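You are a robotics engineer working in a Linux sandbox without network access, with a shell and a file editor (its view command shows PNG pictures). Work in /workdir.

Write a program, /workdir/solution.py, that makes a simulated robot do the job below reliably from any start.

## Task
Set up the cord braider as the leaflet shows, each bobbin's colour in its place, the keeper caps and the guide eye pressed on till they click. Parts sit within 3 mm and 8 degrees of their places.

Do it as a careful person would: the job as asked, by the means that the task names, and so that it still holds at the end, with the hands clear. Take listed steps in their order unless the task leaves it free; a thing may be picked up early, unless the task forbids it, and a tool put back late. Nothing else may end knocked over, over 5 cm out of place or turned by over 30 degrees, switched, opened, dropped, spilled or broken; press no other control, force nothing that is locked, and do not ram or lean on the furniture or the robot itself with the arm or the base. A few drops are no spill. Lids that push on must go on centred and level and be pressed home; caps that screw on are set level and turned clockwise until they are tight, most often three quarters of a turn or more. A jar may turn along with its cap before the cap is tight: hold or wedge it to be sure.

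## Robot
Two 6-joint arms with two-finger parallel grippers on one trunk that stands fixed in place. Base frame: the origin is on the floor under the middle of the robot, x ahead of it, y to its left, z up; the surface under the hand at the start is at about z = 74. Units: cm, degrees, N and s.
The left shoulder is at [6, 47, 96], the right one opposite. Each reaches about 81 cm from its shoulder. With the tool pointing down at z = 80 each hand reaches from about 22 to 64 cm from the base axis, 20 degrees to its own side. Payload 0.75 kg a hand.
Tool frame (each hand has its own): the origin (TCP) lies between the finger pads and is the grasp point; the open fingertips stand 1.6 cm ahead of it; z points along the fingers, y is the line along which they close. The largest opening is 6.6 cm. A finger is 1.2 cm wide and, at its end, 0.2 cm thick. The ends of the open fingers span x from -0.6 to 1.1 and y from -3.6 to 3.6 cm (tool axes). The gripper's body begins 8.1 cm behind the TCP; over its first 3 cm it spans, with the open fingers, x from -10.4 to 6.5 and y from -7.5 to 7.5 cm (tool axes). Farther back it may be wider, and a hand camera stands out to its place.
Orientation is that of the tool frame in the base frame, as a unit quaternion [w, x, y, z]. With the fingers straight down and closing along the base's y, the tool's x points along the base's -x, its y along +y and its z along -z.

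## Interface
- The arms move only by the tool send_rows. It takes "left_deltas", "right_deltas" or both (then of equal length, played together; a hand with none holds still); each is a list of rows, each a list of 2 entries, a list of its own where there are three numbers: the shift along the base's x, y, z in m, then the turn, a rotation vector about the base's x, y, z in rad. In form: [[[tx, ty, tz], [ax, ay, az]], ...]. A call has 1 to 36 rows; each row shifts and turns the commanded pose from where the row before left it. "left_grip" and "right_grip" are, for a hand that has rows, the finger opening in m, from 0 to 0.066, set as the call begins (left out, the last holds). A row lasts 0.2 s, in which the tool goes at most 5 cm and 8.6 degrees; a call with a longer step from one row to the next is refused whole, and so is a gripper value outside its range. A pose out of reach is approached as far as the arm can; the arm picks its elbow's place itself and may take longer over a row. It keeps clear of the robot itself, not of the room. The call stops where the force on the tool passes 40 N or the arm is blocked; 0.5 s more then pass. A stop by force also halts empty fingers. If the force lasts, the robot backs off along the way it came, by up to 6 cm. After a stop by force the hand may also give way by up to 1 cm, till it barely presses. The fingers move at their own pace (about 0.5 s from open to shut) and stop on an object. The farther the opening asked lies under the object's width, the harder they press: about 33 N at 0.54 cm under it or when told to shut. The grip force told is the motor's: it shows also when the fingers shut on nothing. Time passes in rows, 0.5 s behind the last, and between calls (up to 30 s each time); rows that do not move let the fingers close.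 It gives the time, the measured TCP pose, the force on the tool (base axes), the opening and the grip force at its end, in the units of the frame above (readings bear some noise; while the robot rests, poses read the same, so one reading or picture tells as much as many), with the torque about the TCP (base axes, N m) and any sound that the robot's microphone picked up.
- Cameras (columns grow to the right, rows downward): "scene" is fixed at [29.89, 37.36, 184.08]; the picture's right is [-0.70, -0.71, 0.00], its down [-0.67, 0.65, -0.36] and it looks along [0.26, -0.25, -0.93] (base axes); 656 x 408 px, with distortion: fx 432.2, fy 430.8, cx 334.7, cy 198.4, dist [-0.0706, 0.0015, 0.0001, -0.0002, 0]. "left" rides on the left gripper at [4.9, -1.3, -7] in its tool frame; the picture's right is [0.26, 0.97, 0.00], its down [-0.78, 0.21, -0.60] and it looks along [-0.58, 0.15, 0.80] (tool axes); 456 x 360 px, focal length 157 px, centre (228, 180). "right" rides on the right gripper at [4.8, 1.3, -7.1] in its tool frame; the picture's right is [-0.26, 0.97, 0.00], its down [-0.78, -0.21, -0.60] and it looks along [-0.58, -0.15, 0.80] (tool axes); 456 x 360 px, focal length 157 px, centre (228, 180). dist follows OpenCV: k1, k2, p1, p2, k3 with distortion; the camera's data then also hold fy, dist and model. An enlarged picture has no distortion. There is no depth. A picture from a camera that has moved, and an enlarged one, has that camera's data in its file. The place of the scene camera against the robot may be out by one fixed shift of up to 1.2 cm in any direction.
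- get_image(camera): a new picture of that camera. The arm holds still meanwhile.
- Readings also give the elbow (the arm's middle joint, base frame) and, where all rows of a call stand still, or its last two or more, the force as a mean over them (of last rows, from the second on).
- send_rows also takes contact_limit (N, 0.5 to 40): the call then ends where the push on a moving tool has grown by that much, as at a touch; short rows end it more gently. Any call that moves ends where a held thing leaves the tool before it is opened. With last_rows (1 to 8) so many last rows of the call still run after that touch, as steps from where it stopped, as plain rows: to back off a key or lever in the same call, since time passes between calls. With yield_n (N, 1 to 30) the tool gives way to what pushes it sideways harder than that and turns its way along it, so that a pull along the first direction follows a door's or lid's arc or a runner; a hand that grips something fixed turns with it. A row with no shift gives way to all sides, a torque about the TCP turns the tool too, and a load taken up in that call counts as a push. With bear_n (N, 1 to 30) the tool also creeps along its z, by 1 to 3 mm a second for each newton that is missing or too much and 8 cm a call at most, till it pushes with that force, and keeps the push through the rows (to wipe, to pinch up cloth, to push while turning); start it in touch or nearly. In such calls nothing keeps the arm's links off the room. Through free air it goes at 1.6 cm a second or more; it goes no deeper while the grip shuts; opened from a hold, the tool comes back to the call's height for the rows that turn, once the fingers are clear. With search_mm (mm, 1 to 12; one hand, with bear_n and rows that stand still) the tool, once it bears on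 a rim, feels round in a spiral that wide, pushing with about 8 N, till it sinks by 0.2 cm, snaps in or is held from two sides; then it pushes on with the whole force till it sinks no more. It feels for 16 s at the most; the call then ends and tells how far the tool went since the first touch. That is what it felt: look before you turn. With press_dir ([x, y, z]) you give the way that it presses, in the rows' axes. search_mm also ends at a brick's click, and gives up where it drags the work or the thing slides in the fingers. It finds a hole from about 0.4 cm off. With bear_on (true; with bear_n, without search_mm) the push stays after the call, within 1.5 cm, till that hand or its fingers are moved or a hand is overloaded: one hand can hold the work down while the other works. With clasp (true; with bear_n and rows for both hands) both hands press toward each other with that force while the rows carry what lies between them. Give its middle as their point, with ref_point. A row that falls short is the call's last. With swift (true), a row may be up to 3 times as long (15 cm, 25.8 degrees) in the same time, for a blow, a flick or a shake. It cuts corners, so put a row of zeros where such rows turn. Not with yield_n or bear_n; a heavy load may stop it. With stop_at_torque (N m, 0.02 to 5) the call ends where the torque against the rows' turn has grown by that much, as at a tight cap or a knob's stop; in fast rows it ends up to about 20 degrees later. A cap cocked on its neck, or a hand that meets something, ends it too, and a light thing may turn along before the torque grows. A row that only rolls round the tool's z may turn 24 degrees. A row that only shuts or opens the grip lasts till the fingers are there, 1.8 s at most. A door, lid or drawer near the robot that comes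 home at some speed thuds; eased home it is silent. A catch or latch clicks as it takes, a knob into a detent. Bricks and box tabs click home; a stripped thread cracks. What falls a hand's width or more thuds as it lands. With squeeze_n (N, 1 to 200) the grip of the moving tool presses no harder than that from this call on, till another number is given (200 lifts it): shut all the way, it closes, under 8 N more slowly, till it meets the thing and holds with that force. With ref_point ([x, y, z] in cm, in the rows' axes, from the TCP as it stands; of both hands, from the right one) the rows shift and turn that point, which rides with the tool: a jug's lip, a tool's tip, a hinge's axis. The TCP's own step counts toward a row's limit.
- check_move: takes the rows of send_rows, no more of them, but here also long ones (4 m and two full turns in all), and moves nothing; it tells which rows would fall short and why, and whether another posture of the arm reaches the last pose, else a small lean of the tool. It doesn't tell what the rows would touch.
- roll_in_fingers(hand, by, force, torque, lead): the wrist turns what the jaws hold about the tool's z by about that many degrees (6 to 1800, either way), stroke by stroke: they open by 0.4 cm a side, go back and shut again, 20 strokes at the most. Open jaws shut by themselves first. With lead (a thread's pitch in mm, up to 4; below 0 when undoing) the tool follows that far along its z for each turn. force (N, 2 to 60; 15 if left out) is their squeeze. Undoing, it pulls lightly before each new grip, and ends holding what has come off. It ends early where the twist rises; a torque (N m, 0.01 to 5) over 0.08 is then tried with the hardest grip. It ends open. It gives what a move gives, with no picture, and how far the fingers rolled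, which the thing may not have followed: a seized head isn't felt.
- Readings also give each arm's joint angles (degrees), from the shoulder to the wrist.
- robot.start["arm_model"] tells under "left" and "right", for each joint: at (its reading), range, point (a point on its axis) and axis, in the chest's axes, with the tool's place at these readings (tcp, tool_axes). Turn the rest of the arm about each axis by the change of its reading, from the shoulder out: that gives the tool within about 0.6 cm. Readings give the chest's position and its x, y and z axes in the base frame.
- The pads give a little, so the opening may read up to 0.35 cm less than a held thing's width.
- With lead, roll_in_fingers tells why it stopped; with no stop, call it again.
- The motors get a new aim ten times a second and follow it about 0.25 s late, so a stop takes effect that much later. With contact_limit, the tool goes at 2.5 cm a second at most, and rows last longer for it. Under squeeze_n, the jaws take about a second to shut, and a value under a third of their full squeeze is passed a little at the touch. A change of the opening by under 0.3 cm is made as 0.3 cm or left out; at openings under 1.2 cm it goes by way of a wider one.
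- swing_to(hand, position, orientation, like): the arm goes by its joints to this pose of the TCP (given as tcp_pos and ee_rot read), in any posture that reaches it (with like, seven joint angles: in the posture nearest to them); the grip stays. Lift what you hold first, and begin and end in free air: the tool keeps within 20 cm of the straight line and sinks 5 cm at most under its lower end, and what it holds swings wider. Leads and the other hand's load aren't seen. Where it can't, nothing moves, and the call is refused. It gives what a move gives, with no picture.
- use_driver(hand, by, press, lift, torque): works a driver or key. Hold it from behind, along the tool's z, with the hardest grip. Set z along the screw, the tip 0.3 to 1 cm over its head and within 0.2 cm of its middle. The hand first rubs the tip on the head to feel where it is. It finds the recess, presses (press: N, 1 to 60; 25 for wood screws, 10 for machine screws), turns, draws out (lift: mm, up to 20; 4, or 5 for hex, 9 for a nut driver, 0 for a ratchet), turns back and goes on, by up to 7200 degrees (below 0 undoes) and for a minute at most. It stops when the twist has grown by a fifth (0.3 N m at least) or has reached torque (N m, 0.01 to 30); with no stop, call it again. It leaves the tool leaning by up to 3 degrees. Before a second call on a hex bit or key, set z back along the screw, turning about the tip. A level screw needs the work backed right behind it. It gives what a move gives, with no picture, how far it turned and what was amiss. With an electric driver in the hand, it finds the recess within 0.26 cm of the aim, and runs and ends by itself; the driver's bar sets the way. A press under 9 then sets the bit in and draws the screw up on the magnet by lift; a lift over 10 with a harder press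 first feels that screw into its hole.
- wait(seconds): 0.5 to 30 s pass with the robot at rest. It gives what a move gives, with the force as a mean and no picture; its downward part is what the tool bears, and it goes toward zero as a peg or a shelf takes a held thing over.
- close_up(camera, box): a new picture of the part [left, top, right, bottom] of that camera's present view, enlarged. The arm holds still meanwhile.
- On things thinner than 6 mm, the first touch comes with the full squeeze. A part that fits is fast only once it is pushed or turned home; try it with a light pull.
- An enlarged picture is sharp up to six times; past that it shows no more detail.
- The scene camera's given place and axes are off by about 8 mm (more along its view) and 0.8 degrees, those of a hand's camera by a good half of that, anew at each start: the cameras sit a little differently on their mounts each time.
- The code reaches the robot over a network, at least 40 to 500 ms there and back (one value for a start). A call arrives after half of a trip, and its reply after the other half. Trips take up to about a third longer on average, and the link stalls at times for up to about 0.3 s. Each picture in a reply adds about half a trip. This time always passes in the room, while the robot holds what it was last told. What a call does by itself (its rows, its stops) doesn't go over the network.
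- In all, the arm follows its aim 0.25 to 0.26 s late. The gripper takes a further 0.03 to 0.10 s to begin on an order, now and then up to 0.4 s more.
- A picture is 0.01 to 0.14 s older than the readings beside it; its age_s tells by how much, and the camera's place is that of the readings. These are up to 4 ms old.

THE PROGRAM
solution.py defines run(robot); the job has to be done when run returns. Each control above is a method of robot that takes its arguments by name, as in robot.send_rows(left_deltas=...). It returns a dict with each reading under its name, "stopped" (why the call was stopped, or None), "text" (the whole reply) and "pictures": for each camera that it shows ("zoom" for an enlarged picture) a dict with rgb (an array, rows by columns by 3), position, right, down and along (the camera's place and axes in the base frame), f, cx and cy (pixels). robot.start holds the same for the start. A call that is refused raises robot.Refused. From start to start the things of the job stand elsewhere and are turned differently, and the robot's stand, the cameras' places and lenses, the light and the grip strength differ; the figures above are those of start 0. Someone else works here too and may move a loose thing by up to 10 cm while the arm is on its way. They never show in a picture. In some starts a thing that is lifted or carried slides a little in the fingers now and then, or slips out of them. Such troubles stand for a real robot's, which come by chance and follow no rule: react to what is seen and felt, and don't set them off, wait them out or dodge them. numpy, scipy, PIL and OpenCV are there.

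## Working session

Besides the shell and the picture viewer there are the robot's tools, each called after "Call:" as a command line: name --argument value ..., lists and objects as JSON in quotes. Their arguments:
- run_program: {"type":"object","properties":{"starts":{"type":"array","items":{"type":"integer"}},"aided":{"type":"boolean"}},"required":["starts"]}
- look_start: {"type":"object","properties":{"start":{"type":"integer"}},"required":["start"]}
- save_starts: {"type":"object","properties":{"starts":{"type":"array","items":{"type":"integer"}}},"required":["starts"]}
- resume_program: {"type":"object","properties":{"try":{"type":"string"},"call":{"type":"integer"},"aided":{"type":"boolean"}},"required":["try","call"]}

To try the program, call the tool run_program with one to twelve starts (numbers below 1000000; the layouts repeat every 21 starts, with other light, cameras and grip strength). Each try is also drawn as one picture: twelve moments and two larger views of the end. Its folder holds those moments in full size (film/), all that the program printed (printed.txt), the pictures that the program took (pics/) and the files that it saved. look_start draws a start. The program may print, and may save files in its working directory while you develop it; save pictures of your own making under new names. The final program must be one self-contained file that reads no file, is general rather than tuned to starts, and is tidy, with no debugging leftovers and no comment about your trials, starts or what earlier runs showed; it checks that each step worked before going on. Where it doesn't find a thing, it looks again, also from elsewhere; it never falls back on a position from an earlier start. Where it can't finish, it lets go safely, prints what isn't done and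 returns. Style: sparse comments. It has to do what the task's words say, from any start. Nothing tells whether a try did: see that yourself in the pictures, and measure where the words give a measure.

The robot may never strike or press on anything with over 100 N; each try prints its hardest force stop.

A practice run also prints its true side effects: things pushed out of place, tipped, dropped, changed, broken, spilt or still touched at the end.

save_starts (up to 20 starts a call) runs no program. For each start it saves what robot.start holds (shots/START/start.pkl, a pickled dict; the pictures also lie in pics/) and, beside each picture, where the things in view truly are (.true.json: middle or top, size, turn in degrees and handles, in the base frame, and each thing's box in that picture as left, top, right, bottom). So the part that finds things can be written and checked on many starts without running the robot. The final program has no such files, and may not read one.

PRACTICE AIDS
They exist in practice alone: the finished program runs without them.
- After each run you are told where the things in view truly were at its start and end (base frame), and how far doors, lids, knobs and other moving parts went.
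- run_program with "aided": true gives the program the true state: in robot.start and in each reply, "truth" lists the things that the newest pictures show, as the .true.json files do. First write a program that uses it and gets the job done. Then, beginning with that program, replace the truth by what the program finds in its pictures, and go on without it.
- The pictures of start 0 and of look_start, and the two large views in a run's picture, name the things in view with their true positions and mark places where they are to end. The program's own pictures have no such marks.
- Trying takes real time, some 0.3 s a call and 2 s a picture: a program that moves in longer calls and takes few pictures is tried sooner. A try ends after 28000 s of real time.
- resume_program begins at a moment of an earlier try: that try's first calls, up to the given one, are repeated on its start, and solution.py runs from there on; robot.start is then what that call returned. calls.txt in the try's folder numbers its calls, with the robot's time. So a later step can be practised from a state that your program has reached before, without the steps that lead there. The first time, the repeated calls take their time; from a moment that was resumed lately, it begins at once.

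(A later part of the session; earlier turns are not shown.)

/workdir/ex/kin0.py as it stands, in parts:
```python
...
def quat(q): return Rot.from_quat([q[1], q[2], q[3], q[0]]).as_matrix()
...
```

View /workdir/pics/a.png

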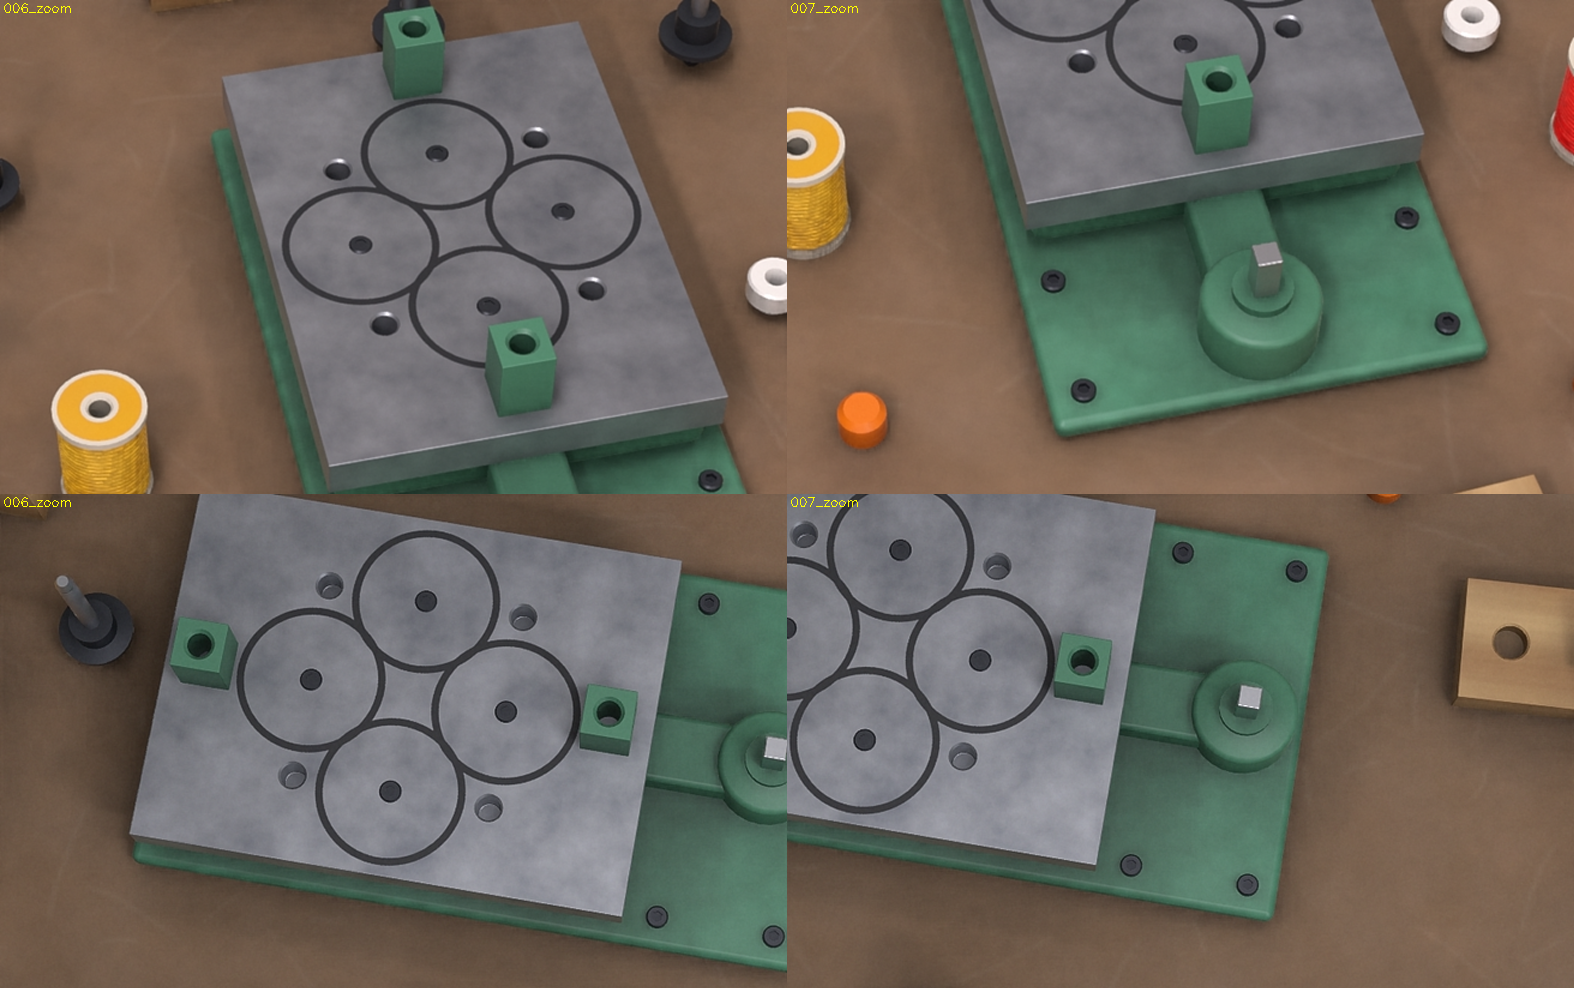

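View /workdir/pics/b.png

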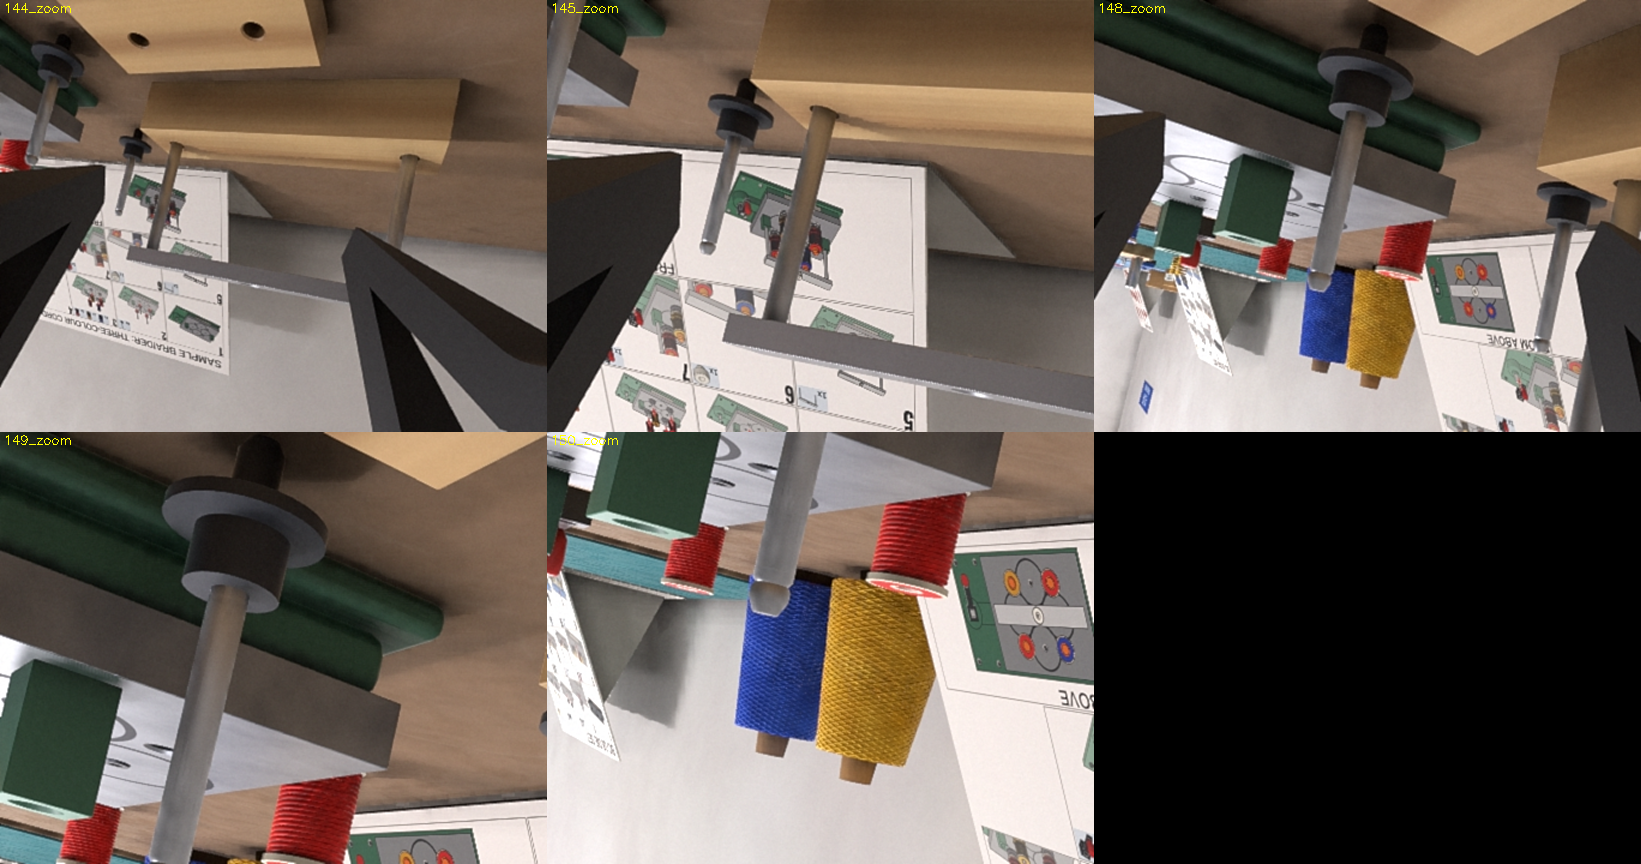

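```bash
cd /workdir && python3 - <<'EOF'
import sys,pickle; sys.path.insert(0,'ex')
from kin0 import *
np.set_printoptions(suppress=True,precision=3,linewidth=200)
for s in range(6):
    st=pickle.load(open(f'shots/{s}/start.pkl','rb'))
    for h in('left','right'):
        p=st['pictures'][h];R=quat(st[h+'_ee_rot'])
        print(s,h,R.T@(p['position']-st[h+'_tcp_pos']),R.T@p['along'],R.T@p['right'],p['f'],p['cx'],p['cy'],p.get('dist'))
# triangulate hand-picked base points from two scene views of the same layout
import json
def cam(f):
    j=json.load(open(f)); return np.array(j['position']),np.array([j['right'],j['down'],j['along']]).T,j['f'],j['cx'],j['cy']
def ray(c,u):
    d=c[1]@[(u[0]-c[3])/c[2],(u[1]-c[4])/c[2],1]; return c[0],d/np.linalg.norm(d)
def tri(rs):
    A=sum(np.eye(3)-np.outer(d,d) for o,d in rs); b=sum((np.eye(3)-np.outer(d,d))@o for o,d in rs); return np.linalg.solve(A,b)
c1,c2,c3,c4=[cam(f'runs/004_start{s}/pics/00{k}_zoom.json') for s in(7,28) for k in(6,7)]
def A(a,b): return tri([ray(c1,np.array(a)/1.2),ray(c3,(np.array(b)-[0,494])/1.2)])
def B(a,b): return tri([ray(c2,(np.array(a)-[787,0])/1.2),ray(c4,(np.array(b)-[787,494])/1.2)])
P=dict(gl=A((437,153),(311,679)),gr=A((488,306),(506,711)),gf=A((562,211),(426,601)),gn=A((360,244),(390,791)),
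 hfl=A((535,138),(330,586)),hnl=A((337,170),(292,775)),hnr=A((385,324),(488,808)),hfr=A((592,289),(523,617)),
 cnl=A((222,77),(130,833)),cnr=A((329,465),(621,915)),cfr=A((727,396),(682,561)),sl=A((414,28),(199,645)),sr=A((522,343),(609,712)),
 srnr=A((494,368),(580,735)),srfr=A((556,359),(638,692)),
 shaft=B((1267,254),(1249,697)),bolt1=B((1053,281),(1131,865)),bolt2=B((1083,390),(1247,884)),bolt3=B((1447,323),(1296,571)),pnr=B((1058,432),(1273,919)),pfr=B((1488,352),(1329,551)))
o=(P['gl']+P['gr']+P['gf']+P['gn'])/4; y=P['sl']-P['sr']; y[2]=0;y/=np.linalg.norm(y); R=np.array([np.cross(y,[0,0,1]),y,[0,0,1]])
print(o,y)
for k,v in P.items(): print(k,R@(v-o))
EOF
```

```text
0 left [ 4.846 -1.249 -6.989] [-0.577  0.152  0.802] [0.257 0.966 0.001] 157.4 228.0 180.0 None
0 right [ 4.76   1.225 -7.114] [-0.576 -0.152  0.803] [-0.256  0.967 -0.001] 157.4 228.0 180.0 None
1 left [ 4.847 -1.267 -6.984] [-0.577  0.154  0.802] [ 0.256  0.967 -0.001] 157.4 228.0 180.0 None
1 right [ 4.785  1.323 -7.099] [-0.575 -0.155  0.803] [-0.258  0.966  0.001] 157.4 228.0 180.0 None
2 left [ 4.791 -1.234 -7.002] [-0.575  0.153  0.804] [ 0.256  0.967 -0.   ] 157.4 228.0 180.0 None
2 right [ 4.746  1.256 -7.123] [-0.575 -0.153  0.804] [-0.256  0.967  0.   ] 157.4 228.0 180.0 None
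3 left [ 4.837 -1.254 -6.986] [-0.576  0.152  0.803] [0.256 0.967 0.001] 157.4 228.0 180.0 None
3 right [ 4.732  1.288 -7.103] [-0.575 -0.154  0.803] [-0.258  0.966  0.001] 157.4 228.0 180.0 None
4 left [ 4.826 -1.243 -6.997] [-0.578  0.152  0.802] [ 0.254  0.967 -0.001] 157.4 228.0 180.0 None
4 right [ 4.781  1.254 -7.1  ] [-0.578 -0.153  0.802] [-0.257  0.966 -0.001] 157.4 228.0 180.0 None
5 left [ 4.639 -1.233 -6.879] [-0.576  0.152  0.803] [0.257 0.966 0.002] 157.4 228.0 180.0 None
5 right [ 4.829  1.226 -7.113] [-0.577 -0.153  0.803] [-0.256  0.967  0.001] 157.4 228.0 180.0 None
[49.459 11.918 77.835] [0.008 1.    0.   ]
gl [ 0.009  4.436 -0.034]
gr [ 0.003 -4.44   0.017]
gf [ 4.467  0.061 -0.119]
gn [-4.48  -0.057  0.136]
hfl [ 4.459  4.472 -0.172]
hnl [-4.478  4.386  0.01 ]
hnr [-4.461 -4.474  0.065]
hfr [ 4.505 -4.383 -0.149]
cnl [-8.286 10.902  0.091]
cnr [ -8.279 -11.117   0.251]
cfr [  8.323 -10.987  -0.196]
sl [-0.02   9.089  3.063]
sr [-0.02  -9.073  3.211]
srnr [-0.635 -7.901  0.342]
srfr [  1.074 -10.156   3.223]
shaft [ -0.003 -16.495   1.592]
bolt1 [ -7.499 -12.699  -3.26 ]
bolt2 [ -7.492 -18.012  -3.229]
bolt3 [  7.584 -17.868  -3.717]
pnr [ -8.822 -19.45   -3.584]
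pfr [  8.938 -19.256  -4.214]
```

```bash
cd /workdir && mkdir -p src && cat > src/a_geom.py <<'EOF'
"""Sets up the cord braider. Lengths are in cm and angles in radians unless named otherwise."""
import itertools
import re

import cv2
import numpy as np
from scipy.spatial import ConvexHull
from scipy.spatial.transform import Rotation

DEG = np.pi / 180
EX, EY, EZ = np.eye(3)


# ---------------------------------------------------------------- geometry

def rot(v):
    return cv2.Rodrigues(np.asarray(v, float))[0]


def rotvec(R):
    return Rotation.from_matrix(R[:3, :3]).as_rotvec()


def norm(v):
    return np.linalg.norm(v, axis=-1)


def unit(v):
    return v / np.maximum(norm(v), 1e-9)[..., None]


def wrap(a):
    return (a + np.pi) % (2 * np.pi) - np.pi


def pose(t=(0, 0, 0), R=None):
    T = np.eye(4)
    T[:3, 3] = t
    if R is not None:
        T[:3, :3] = R[:3, :3]
    return T


def turn(v):
    return pose(R=rot(v))


def inv(T):
    return np.linalg.inv(T)


def apply(T, X):
    return np.asarray(X, float) @ T[:3, :3].T + T[:3, 3]


def nudged(T, d):
    """T shifted by d[:3] and turned about its own origin by d[3:], both in world axes."""
    return pose(T[:3, 3] + d[:3], rot(d[3:]) @ T[:3, :3])


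def offset(T, T0):
    return np.r_[T[:3, 3] - T0[:3, 3], rotvec(T[:3, :3] @ T0[:3, :3].T)]


def swing(a, b):
    """The least rotation that takes direction a to direction b."""
    c = np.cross(a, b)
    if norm(c) < 1e-9:
        c = 1e-8 * np.cross(a, EX if abs(a[0]) < 0.9 else EY)
    return rot(unit(c) * np.arctan2(norm(c), np.dot(a, b)))


def heading(v):
    return np.arctan2(v[1], v[0])


def tilt(T):
    return np.arccos(np.clip(T[2, 2], -1, 1))


EOF
cat > src/b_shape.py <<'EOF'
# ---------------------------------------------------------------- shapes

class Shape:
    """A rigid thing: convex solids, and the edges by which a camera knows it."""

    def __init__(self, spacing=0.2):
        self.spacing = spacing
        self.hulls, self.corners, self.cones, self.bodies = [], [], [], []
        self.fixed = np.zeros((0, 7))

    def line(self, a, b, sign=0):
        self.fixed = np.vstack([self.fixed, self._samples(a, b, sign)])
        return self

    def _samples(self, a, b, sign=0):
        a, b = np.asarray(a, float), np.asarray(b, float)
        n = max(1, int(norm(b - a) / self.spacing))
        s = (np.arange(n)[:, None] + 0.5) / n
        return np.c_[a + s * (b - a), np.tile(np.r_[unit(b - a), sign], (n, 1))]

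    def loop(self, points):
        for a, b in zip(points, np.roll(points, -1, axis=0)):
            self.line(a, b)
        return self

    def circle(self, r, z, at=(0, 0), sign=0):
        n = max(10, int(2 * np.pi * r / self.spacing))
        a = np.arange(n) * 2 * np.pi / n
        c, s, o = np.cos(a), np.sin(a), np.ones(n)
        self.fixed = np.vstack([self.fixed, np.c_[at[0] + r * c, at[1] + r * s, z * o, -s, c, 0 * o, sign * o]])
        return self

    def solid(self, points):
        points = np.asarray(points, float)
        self.hulls.append(np.unique(ConvexHull(points).equations.round(5), axis=0))
        self.corners.append(points)
        return self

    def box(self, lo, hi, edges=True):
        points = np.array(list(itertools.product(*zip(lo, hi))), float)
        if edges:
            for a, b in itertools.combinations(points, 2):
                if np.count_nonzero(a != b) == 1:
                    self.line(a, b)
        self.bodies.append((points.mean(0), np.ptp(points, axis=0) / 2, False))
        return self.solid(points)

    def lathe(self, profile, at=(0, 0), edges=True):
        """A convex turned piece; profile lists (radius, z) from the bottom up."""
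        if edges:
            for r, z in profile:
                self.circle(r, z, at)
            self.cones += [(at, *p, *q) for p, q in zip(profile, profile[1:])]
        r, z = np.array(profile, float).T
        self.bodies.append((np.r_[at, (z[0] + z[-1]) / 2], np.r_[r.max(), r.max(), np.ptp(z) / 2], True))
        a = np.arange(20) * np.pi / 10
        return self.solid([(at[0] + r * np.cos(b), at[1] + r * np.sin(b), z) for r, z in profile for b in a])

    def hides(self, eye, X, skin=0.02):
        """Which of the points X lie behind this shape, shrunk by skin, as seen from eye."""
        hidden = np.zeros(len(X), bool)
        for planes in self.hulls:
            start = X @ planes[:, :3].T + planes[:, 3] + skin
            slope = (eye - X) @ planes[:, :3].T
            s = -start / np.where(np.abs(slope) < 1e-9, 1e-9, slope)
            enter = np.where(slope < 0, s, 0).max(1, initial=0)
            hidden |= enter < np.where(slope >= 0, s, 1).min(1, initial=1)
        return hidden

    def edges(self, eye):
        """Rows of point, tangent and contrast sign for the edges that show from eye."""
        rows = [self.fixed]
        for at, r0, z0, r1, z1 in self.cones:
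            d = eye[:2] - at
            c = (r0 + (r1 - r0) * (eye[2] - z0) / (z1 - z0)) / max(norm(d), 1e-6)
            if abs(c) < 1:
                for a in heading(d) + np.array([1, -1]) * np.arccos(c):
                    u = np.array([np.cos(a), np.sin(a)])
                    rows.append(self._samples(np.r_[at + r0 * u, z0], np.r_[at + r1 * u, z1]))
        rows = np.vstack(rows)
        return rows[~self.hides(eye, rows[:, :3])]

    def distance(self, X):
        best = np.full(X.shape[:-1], np.inf)
        for centre, half, round_ in self.bodies:
            d = np.abs(X - centre)
            d = np.stack([norm(d[..., :2]), d[..., 2]], -1) - half[1:] if round_ else d - half
            best = np.minimum(best, norm(np.maximum(d, 0)) + np.minimum(d.max(-1), 0))
        return best


EOF
cat > src/d_view.py <<'EOF'
# ---------------------------------------------------------------- pictures

class View:
    """A picture with its camera pose T; blockers are (shape, pose in the camera frame) pairs."""

    def __init__(self, picture, T=None, blockers=()):
        self.rgb = np.asarray(picture["rgb"], np.float32)
        self.f = np.array([picture["f"], picture.get("fy", picture["f"])])
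        self.centre = np.array([picture["cx"], picture["cy"]]) - 0.5
        self.k = picture["dist"][:2] if "dist" in picture else (0, 0)
        self.size = np.array(self.rgb.shape[1::-1])
        self.T = camera_pose(picture) if T is None else T
        self.blockers = list(blockers)
        self.tone = np.log(cv2.GaussianBlur(self.rgb, (0, 0), 0.7) + 0.6 * np.median(self.rgb) + 10)

    def local(self, X):
        return (np.asarray(X, float) - self.T[:3, 3]) @ self.T[:3, :3]

    def project(self, X):
        C = self.local(X)
        n = C[..., :2] / np.maximum(C[..., 2:], 0.3)
        r2 = np.minimum((n * n).sum(-1, keepdims=True), 2.0)
        return n * (1 + self.k[0] * r2 + self.k[1] * r2 * r2) * self.f + self.centre

    def ray(self, u):
        n = m = (np.asarray(u, float) - self.centre) / self.f
        for _ in range(6):
            r2 = (n * n).sum(-1, keepdims=True)
            n = m / (1 + self.k[0] * r2 + self.k[1] * r2 * r2)
        return unit(np.concatenate([n, np.ones_like(n[..., :1])], -1) @ self.T[:3, :3].T)

    def on_level(self, u, z):
        d = self.ray(u)
        return self.T[:3, 3] + d * (z - self.T[2, 3]) / np.minimum(d[..., 2:], -1e-3)

    def inside(self, u, margin=2):
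        return np.all((u >= margin) & (u <= self.size - 1 - margin), axis=-1)

    def shows(self, X, others=()):
        C = self.local(X)
        seen = self.inside(self.project(X)) & (C[:, 2] > 1)
        skin = 2.5 / self.f[0]
        for shape, T in self.blockers + [(s, inv(self.T) @ P) for s, P in others]:
            back = inv(T)
            seen[seen] = ~shape.hides(back[:3, 3], apply(back, C[seen]), -skin * norm(T[:3, 3]))
        return seen

    def outline(self, shape, T, others=()):
        """World points, pixels, picture normals and contrast signs of the visible edges."""
        rows = shape.edges(apply(inv(T), self.T[:3, 3]))
        rows = rows[self.shows(apply(T, rows[:, :3]), others)]
        X = apply(T, rows[:, :3])
        u = self.project(X)
        t = unit(self.project(X + 0.01 * rows[:, 3:6] @ T[:3, :3].T) - u)
        return X, u, np.c_[-t[:, 1], t[:, 0]], rows[:, 6]

    def steps(self, u, n, sign, reach):
        """Offsets and strengths of the colour steps along each normal."""
        s = np.arange(-reach - 2, reach + 3)
        line = u[:, None] + s[None, :, None] * n[:, None]
        side = 1.5 * np.c_[-n[:, 1], n[:, 0]][:, None]
        a, b, c = (sample(self.tone, line + k * side) for k in (-1, 0, 1))
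        mean = (a + b + c) / 3
        g = (mean[:, 2:] - mean[:, :-2]) / 2
        m = norm(g) * (g.sum(-1) * sign[:, None] >= 0)
        lo, mid, hi = m[:, :-2], m[:, 1:-1], m[:, 2:]
        peak = (mid > lo) & (mid >= hi) & (mid > 0.012) & (norm(a - c)[:, 2:-2] / 3 < 0.6 * mid + 0.005)
        shift = np.clip(0.5 * (hi - lo) / np.maximum(2 * mid - lo - hi, 1e-6), -0.5, 0.5)
        return s[2:-2] + shift, peak * mid ** 2 / (mid ** 2 + 0.04 ** 2)


def camera_pose(picture):
    axes = np.array([picture["right"], picture["down"], picture["along"]], float).T
    return pose(picture["position"], rot(rotvec(axes)))


def sample(image, u):
    u = np.asarray(u, np.float32)
    return cv2.remap(image, u[..., 0], u[..., 1], cv2.INTER_LINEAR, borderMode=cv2.BORDER_REPLICATE)


class Fit:
    """A fitted pose, the share of its visible edges that were found, their count and the information matrix."""

    def __init__(self, T, share=0.0, count=0, info=None):
        self.T, self.share, self.count = T, share, count
        self.info = np.zeros((6, 6)) if info is None else info


def edge_terms(shape, T, view, reach, others=()):
    X, u, n, sign = view.outline(shape, T, others)
    if len(X) == 0:
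        return np.zeros((0, 6)), np.zeros((0, 2 * reach + 1)), np.zeros((0, 2 * reach + 1))
    G = np.stack([((view.project(X + 0.01 * e) - u) * n).sum(1) * 100 for e in np.eye(3)], 1)
    return (np.c_[G, np.cross(X - T[:3, 3], G)], *view.steps(u, n, sign, reach))


def refine(shape, T, views, sigma, reach=6, others=(), prior=None):
    """Pulls the shape's edges onto those in the views; sigma is the spread of the pose about the prior."""
    prior = T if prior is None else prior
    stiff = np.diag(1 / np.asarray(sigma, float) ** 2)
    for span in (reach, max(3, reach // 2), 3):
        J, where, strength = map(np.vstack, zip(*[edge_terms(shape, T, v, span, others) for v in views]))
        if len(J) < 8:
            return Fit(T)
        d, pull = np.zeros(6), offset(prior, T)
        for width in np.geomspace(span / 2, 0.6, 6):
            w = strength * np.exp(-0.5 * ((where - (J @ d)[:, None]) / width) ** 2)
            w /= w.sum(1, keepdims=True) + 0.25
            info = J.T @ (J * w.sum(1)[:, None])
            d = np.linalg.solve(info + stiff, J.T @ (w * where).sum(1) + stiff @ pull)
        T = nudged(T, d)
    found = (strength * (np.abs(where - (J @ d)[:, None]) < 1.3)).max(1)
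    return Fit(T, float(np.minimum(found / 0.35, 1).mean()), len(J), info)


def slide(shape, T, view, reach, others=(), keep=3):
    """The best places for the shape when slid across the picture by up to reach pixels: (score, pixel, moved pixel)."""
    X, u, n, sign = view.outline(shape, T, others)
    if len(X) < 8:
        return []
    pick = np.linspace(0, len(X) - 1, min(len(X), 160)).astype(int)
    u, n, sign = u[pick], n[pick], sign[pick]
    step = max(1.5, reach / 22)
    tone = cv2.GaussianBlur(view.tone, (0, 0), 0.6 * step)
    gx, gy = (cv2.Sobel(tone, cv2.CV_32F, *o, scale=step / 8) for o in ((1, 0), (0, 1)))
    s = np.arange(-round(reach / step), round(reach / step) + 1) * step
    shifts = np.stack(np.meshgrid(s, s), -1).reshape(-1, 2)
    at = u[:, None] + shifts
    ax, ay = sample(gx, at), sample(gy, at)
    nx, ny = n.astype(np.float32).T[:, :, None, None]
    across, along = ax * nx + ay * ny, ay * nx - ax * ny
    m = np.maximum(norm(across) - 1.5 * norm(along), 0) * (across.sum(-1) * sign[:, None] >= 0) * view.inside(at)
    score = (m / (m + 0.05)).mean(0).reshape(len(s), len(s)).astype(np.float32)
    peaks = np.flatnonzero(score >= cv2.dilate(score, np.ones((5, 5))))
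    peaks = peaks[np.argsort(-score.flat[peaks])[:keep]]
    return [(score.flat[i], u.mean(0), u.mean(0) + shifts[i]) for i in peaks]


def locate(shape, T, view, sigma, reach, others=(), about_camera=False):
    """Finds the shape within reach pixels of where T puts it."""
    fits, eye = [Fit(T)], view.T[:3, 3]
    for _, u0, u1 in slide(shape, T, view, reach, others):
        moved = pose(eye, swing(view.ray(u0), view.ray(u1))) @ pose(-eye) @ T
        start = moved if about_camera else pose(moved[:3, 3], T)
        fits.append(refine(shape, start, [view], sigma, int(np.clip(reach / 4, 4, 10)), others))
    return max(fits, key=lambda f: f.share * min(f.count, 60))


EOF
cat > ex/dev.py <<'EOF'
import glob, pickle, json
_src = ''.join(open(f).read() for f in sorted(glob.glob('/workdir/src/*.py')))
exec(compile(_src, 'SRC', 'exec'))
np.set_printoptions(suppress=True, precision=3, linewidth=200)
def draw(view, items, scale=1.5):
    im = cv2.resize(np.clip(view.rgb[..., ::-1], 0, 255).astype(np.uint8), None, fx=scale, fy=scale, interpolation=cv2.INTER_CUBIC)
    cols = [(0, 255, 0), (0, 0, 255), (255, 255, 0), (255, 0, 255), (0, 255, 255)]
    for k, (shape, T) in enumerate(items):
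        for u in view.outline(shape, T)[1]:
            p = np.round((u + 0.5) * scale - 0.5).astype(int)
            im[p[1]:p[1] + 1 + (scale > 1.6), p[0]:p[0] + 1 + (scale > 1.6)] = cols[k % 5]
    return im
def grid(ims, cols, name):
    h = max(i.shape[0] for i in ims); w = max(i.shape[1] for i in ims)
    M = np.zeros(((len(ims) + cols - 1) // cols * h, cols * w, 3), np.uint8)
    for k, i in enumerate(ims): M[k // cols * h:k // cols * h + i.shape[0], k % cols * w:k % cols * w + i.shape[1]] = i
    cv2.imwrite('/workdir/pics/' + name, M)
def tune(make, par, items, sigma, rounds=4, fixed=(), reach=4, psig=0.2):
    """items: list of [T, views]; adjusts dims of a parametric shape jointly with poses"""
    keys = [k for k in par if k not in fixed]
    for it in range(rounds):
        S = make(**par); H = np.eye(len(keys)) / psig ** 2; g = np.zeros(len(keys)); sh = []
        Ss = [make(**{**par, k: par[k] + 1e-4}) for k in keys]
        for item in items:
            f = refine(S, item[0], item[1], sigma, reach); item[0] = T = f.T; sh.append(f.share)
            Hs = np.zeros((6 + len(keys),) * 2); gs = np.zeros(6 + len(keys)); Hs[:6, :6] = np.diag(1 / np.array(sigma, float) ** 2)
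            for v in item[1]:
                X, u, n, sg = v.outline(S, T)
                if len(X) < 5: continue
                J, wh, st = edge_terms(S, T, v, reach)
                from scipy.spatial import cKDTree
                cols = []
                for S2 in Ss:
                    X2 = apply(T, S2.edges(apply(inv(T), v.T[:3, 3]))[:, :3]); dd, ii = cKDTree(X2).query(X)
                    cols.append(((v.project(X2[ii]) - u) * n).sum(1) * 1e4 * (dd < 1e-3))
                J = np.c_[J, np.array(cols).T]
                w = st * np.exp(-0.5 * (wh / (reach / 2 if it < rounds / 2 else 0.8)) ** 2); w /= w.sum(1, keepdims=True) + 0.25
                Hs += J.T @ (J * w.sum(1)[:, None]); gs += J.T @ (w * wh).sum(1)
            A = Hs[6:, :6] @ np.linalg.inv(Hs[:6, :6]); H += Hs[6:, 6:] - A @ Hs[:6, 6:]; g += gs[6:] - A @ gs[:6]
        d = np.linalg.solve(H, g)
        for k, x in zip(keys, d): par[k] += x
    print('share', np.mean(sh).round(3), {k: f'{par[k]:.3f}±{s:.3f}' for k, s in zip(keys, np.sqrt(np.diag(np.linalg.inv(H))))})
    return par
EOF
cat > ex/fitbase.py <<'EOF'
exec(open('/workdir/ex/dev.py').read())
def make(g, ri, ro, h, hr, dx, dy, sy, sw, sz, sr, ky, kw, kz, kb, th, br, bz):
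    s = Shape(0.35)
    s.box((-dx, -dy, -th), (dx, dy, 0))
    for at in ((g, 0), (-g, 0), (0, g), (0, -g)):
        s.circle(ri, 0, at, -1).circle(ro, 0, at, 1).circle(br, bz, at, 1)
    for at in itertools.product((h, -h), (h, -h)): s.circle(hr, 0, at)
    for y in (sy, -sy): s.box((-sw, y - sw, 0), (sw, y + sw, sz)).circle(sr, sz, (0, y))
    s.box((-kw, ky - kw, kb), (kw, ky + kw, kz))
    return s
par = dict(g=4.45, ri=3.05, ro=3.33, h=4.45, hr=0.62, dx=8.3, dy=11.0, sy=9.1, sw=1.1, sz=3.15, sr=0.65, ky=-16.5, kw=0.5, kz=1.5, kb=-0.4, th=1.6, br=0.5, bz=0.05)
S = make(**par); items = []; ims = []; out = {}
for s in (7, 28):
    T0 = pose((49.5, 11.9, 78.4), rot(EZ * -0.008))
    for e in pickle.load(open(f'runs/004_start{s}/log.pkl', 'rb')):
        if e['kind'] == 'pic' and e['tag'] in ('cal', 'base'):
            v = View(e['pic'])
            f = locate(S, T0, v, [2, 2, 2, .1, .1, .1], 40 if e['tag'] == 'cal' else 60, about_camera=True)
            print(s, e['h'], e['tag'], round(f.share, 2), f.count, offset(f.T, T0) / [1, 1, 1, DEG, DEG, DEG]) if len(ims) % 6 == 0 else 0
            ims.append(draw(v, [(S, f.T)], 1.2))
            if f.share > 0.4: items.append([f.T, [v], s, e])
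grid(ims[3::16], 3, 'a.png'); print(len(items), len(ims))
par = tune(make, par, items, [2, 2, 2, .1, .1, .1], fixed=('dy',), reach=3)
EOF
time python3 ex/fitbase.py
```

```text
7 left base 0.87 1025 [ 0.286 -0.051 -0.506 -0.017 -0.086 -0.59 ]
7 left cal 0.8 981 [-0.062 -0.802 -0.027  0.179 -3.657  2.248]
7 left cal 0.79 982 [ 0.871 -0.68   0.033 -0.054 -4.23   1.579]
7 left cal 0.9 817 [ 0.764 -1.215 -0.017 -0.472 -3.907  1.07 ]
7 left cal 0.88 854 [ 0.734 -1.383 -0.286 -0.006 -4.17   2.379]
7 right cal 0.86 1017 [-2.037  2.077  1.806  3.558  0.014  4.184]
7 right cal 0.7 1028 [-2.212  2.299  1.434  2.412  0.419  4.264]
7 right cal 0.49 216 [-2.87   2.559  1.342 14.733  1.927  5.102]
28 left base 0.91 1053 [-0.47  -0.021 -0.326 -0.114  1.015  0.692]
28 left cal 0.77 981 [-0.177 -0.683  0.197  0.518 -3.55   1.435]
28 left cal 0.76 981 [ 0.554 -1.02   0.256  0.012 -3.817  0.983]
28 left cal 0.88 811 [ 0.362 -1.169  0.094  0.081 -3.646  0.505]
28 left cal 0.87 852 [ 0.493 -1.652 -0.062 -0.01  -3.835  1.737]
28 right cal 0.89 1017 [-2.033  1.36   1.83   3.143 -0.48   4.35 ]
28 right cal 0.77 1029 [-2.681  1.61   1.282  1.657  0.164  4.231]
28 right cal 0.27 223 [-3.509  2.648 -0.064  4.995  8.517  5.489]
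79 96
share 0.798 {'g': '4.395±0.001', 'ri': '2.967±0.001', 'ro': '3.320±0.001', 'h': '4.385±0.003', 'hr': '0.514±0.003', 'dx': '8.203±0.002', 'sy': '8.999±0.003', 'sw': '1.085±0.001', 'sz': '3.128±0.005', 'sr': '0.475±0.004', 'ky': '-16.392±0.006', 'kw': '0.480±0.003', 'kz': '1.555±0.013', 'kb': '-0.570±0.022', 'th': '1.781±0.009', 'br': '0.435±0.003', 'bz': '0.016±0.007'}
real	0m28.647s
user	0m26.255s
sys	0m2.201s
```

View /workdir/pics/a.png

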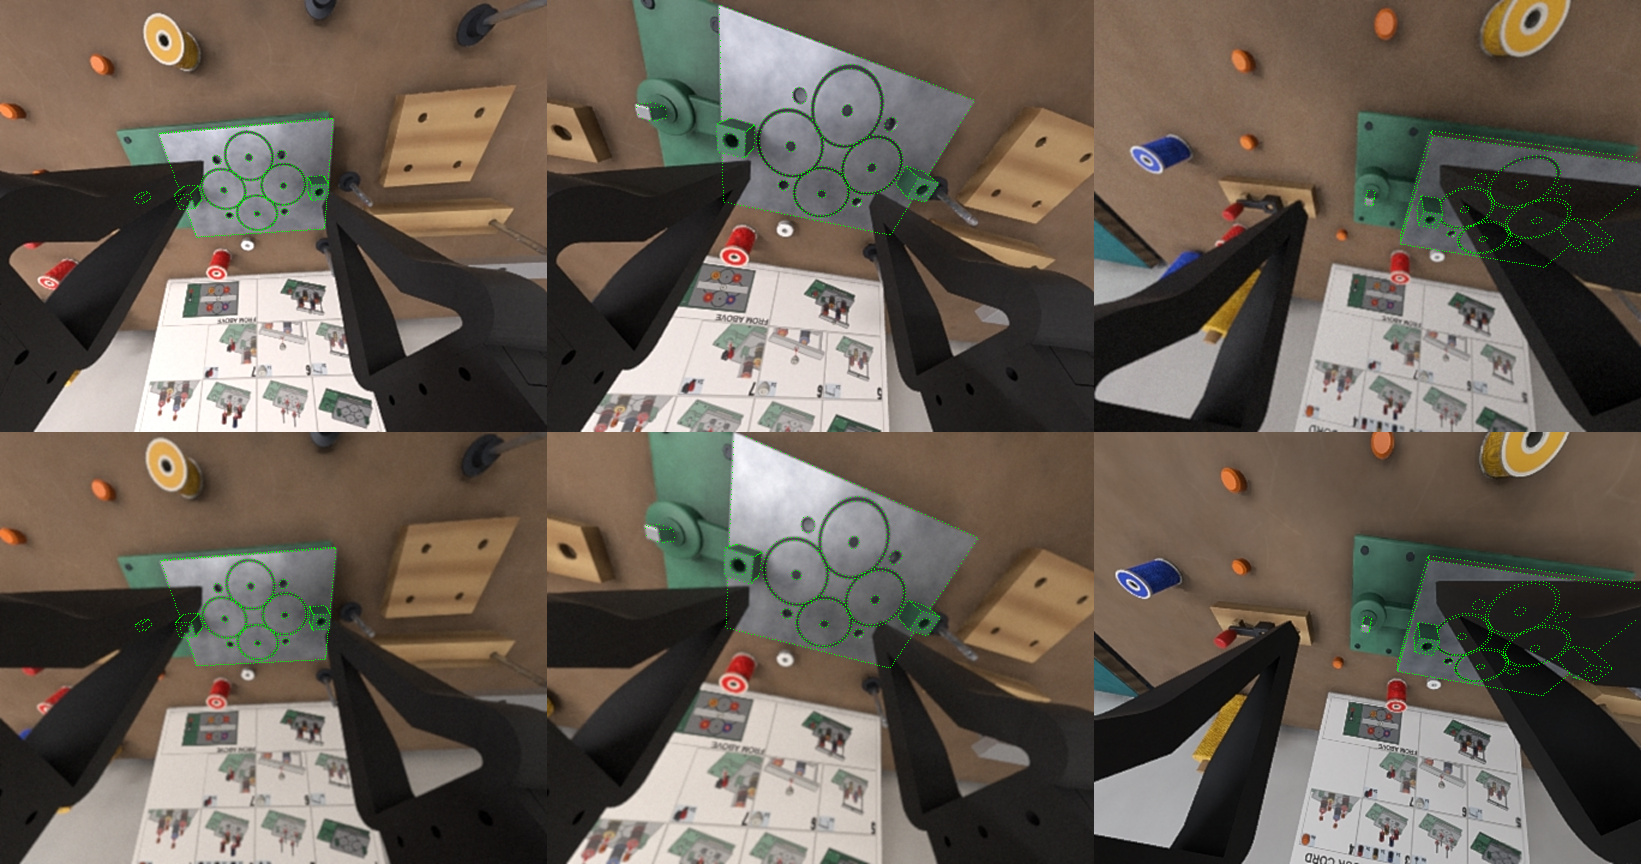

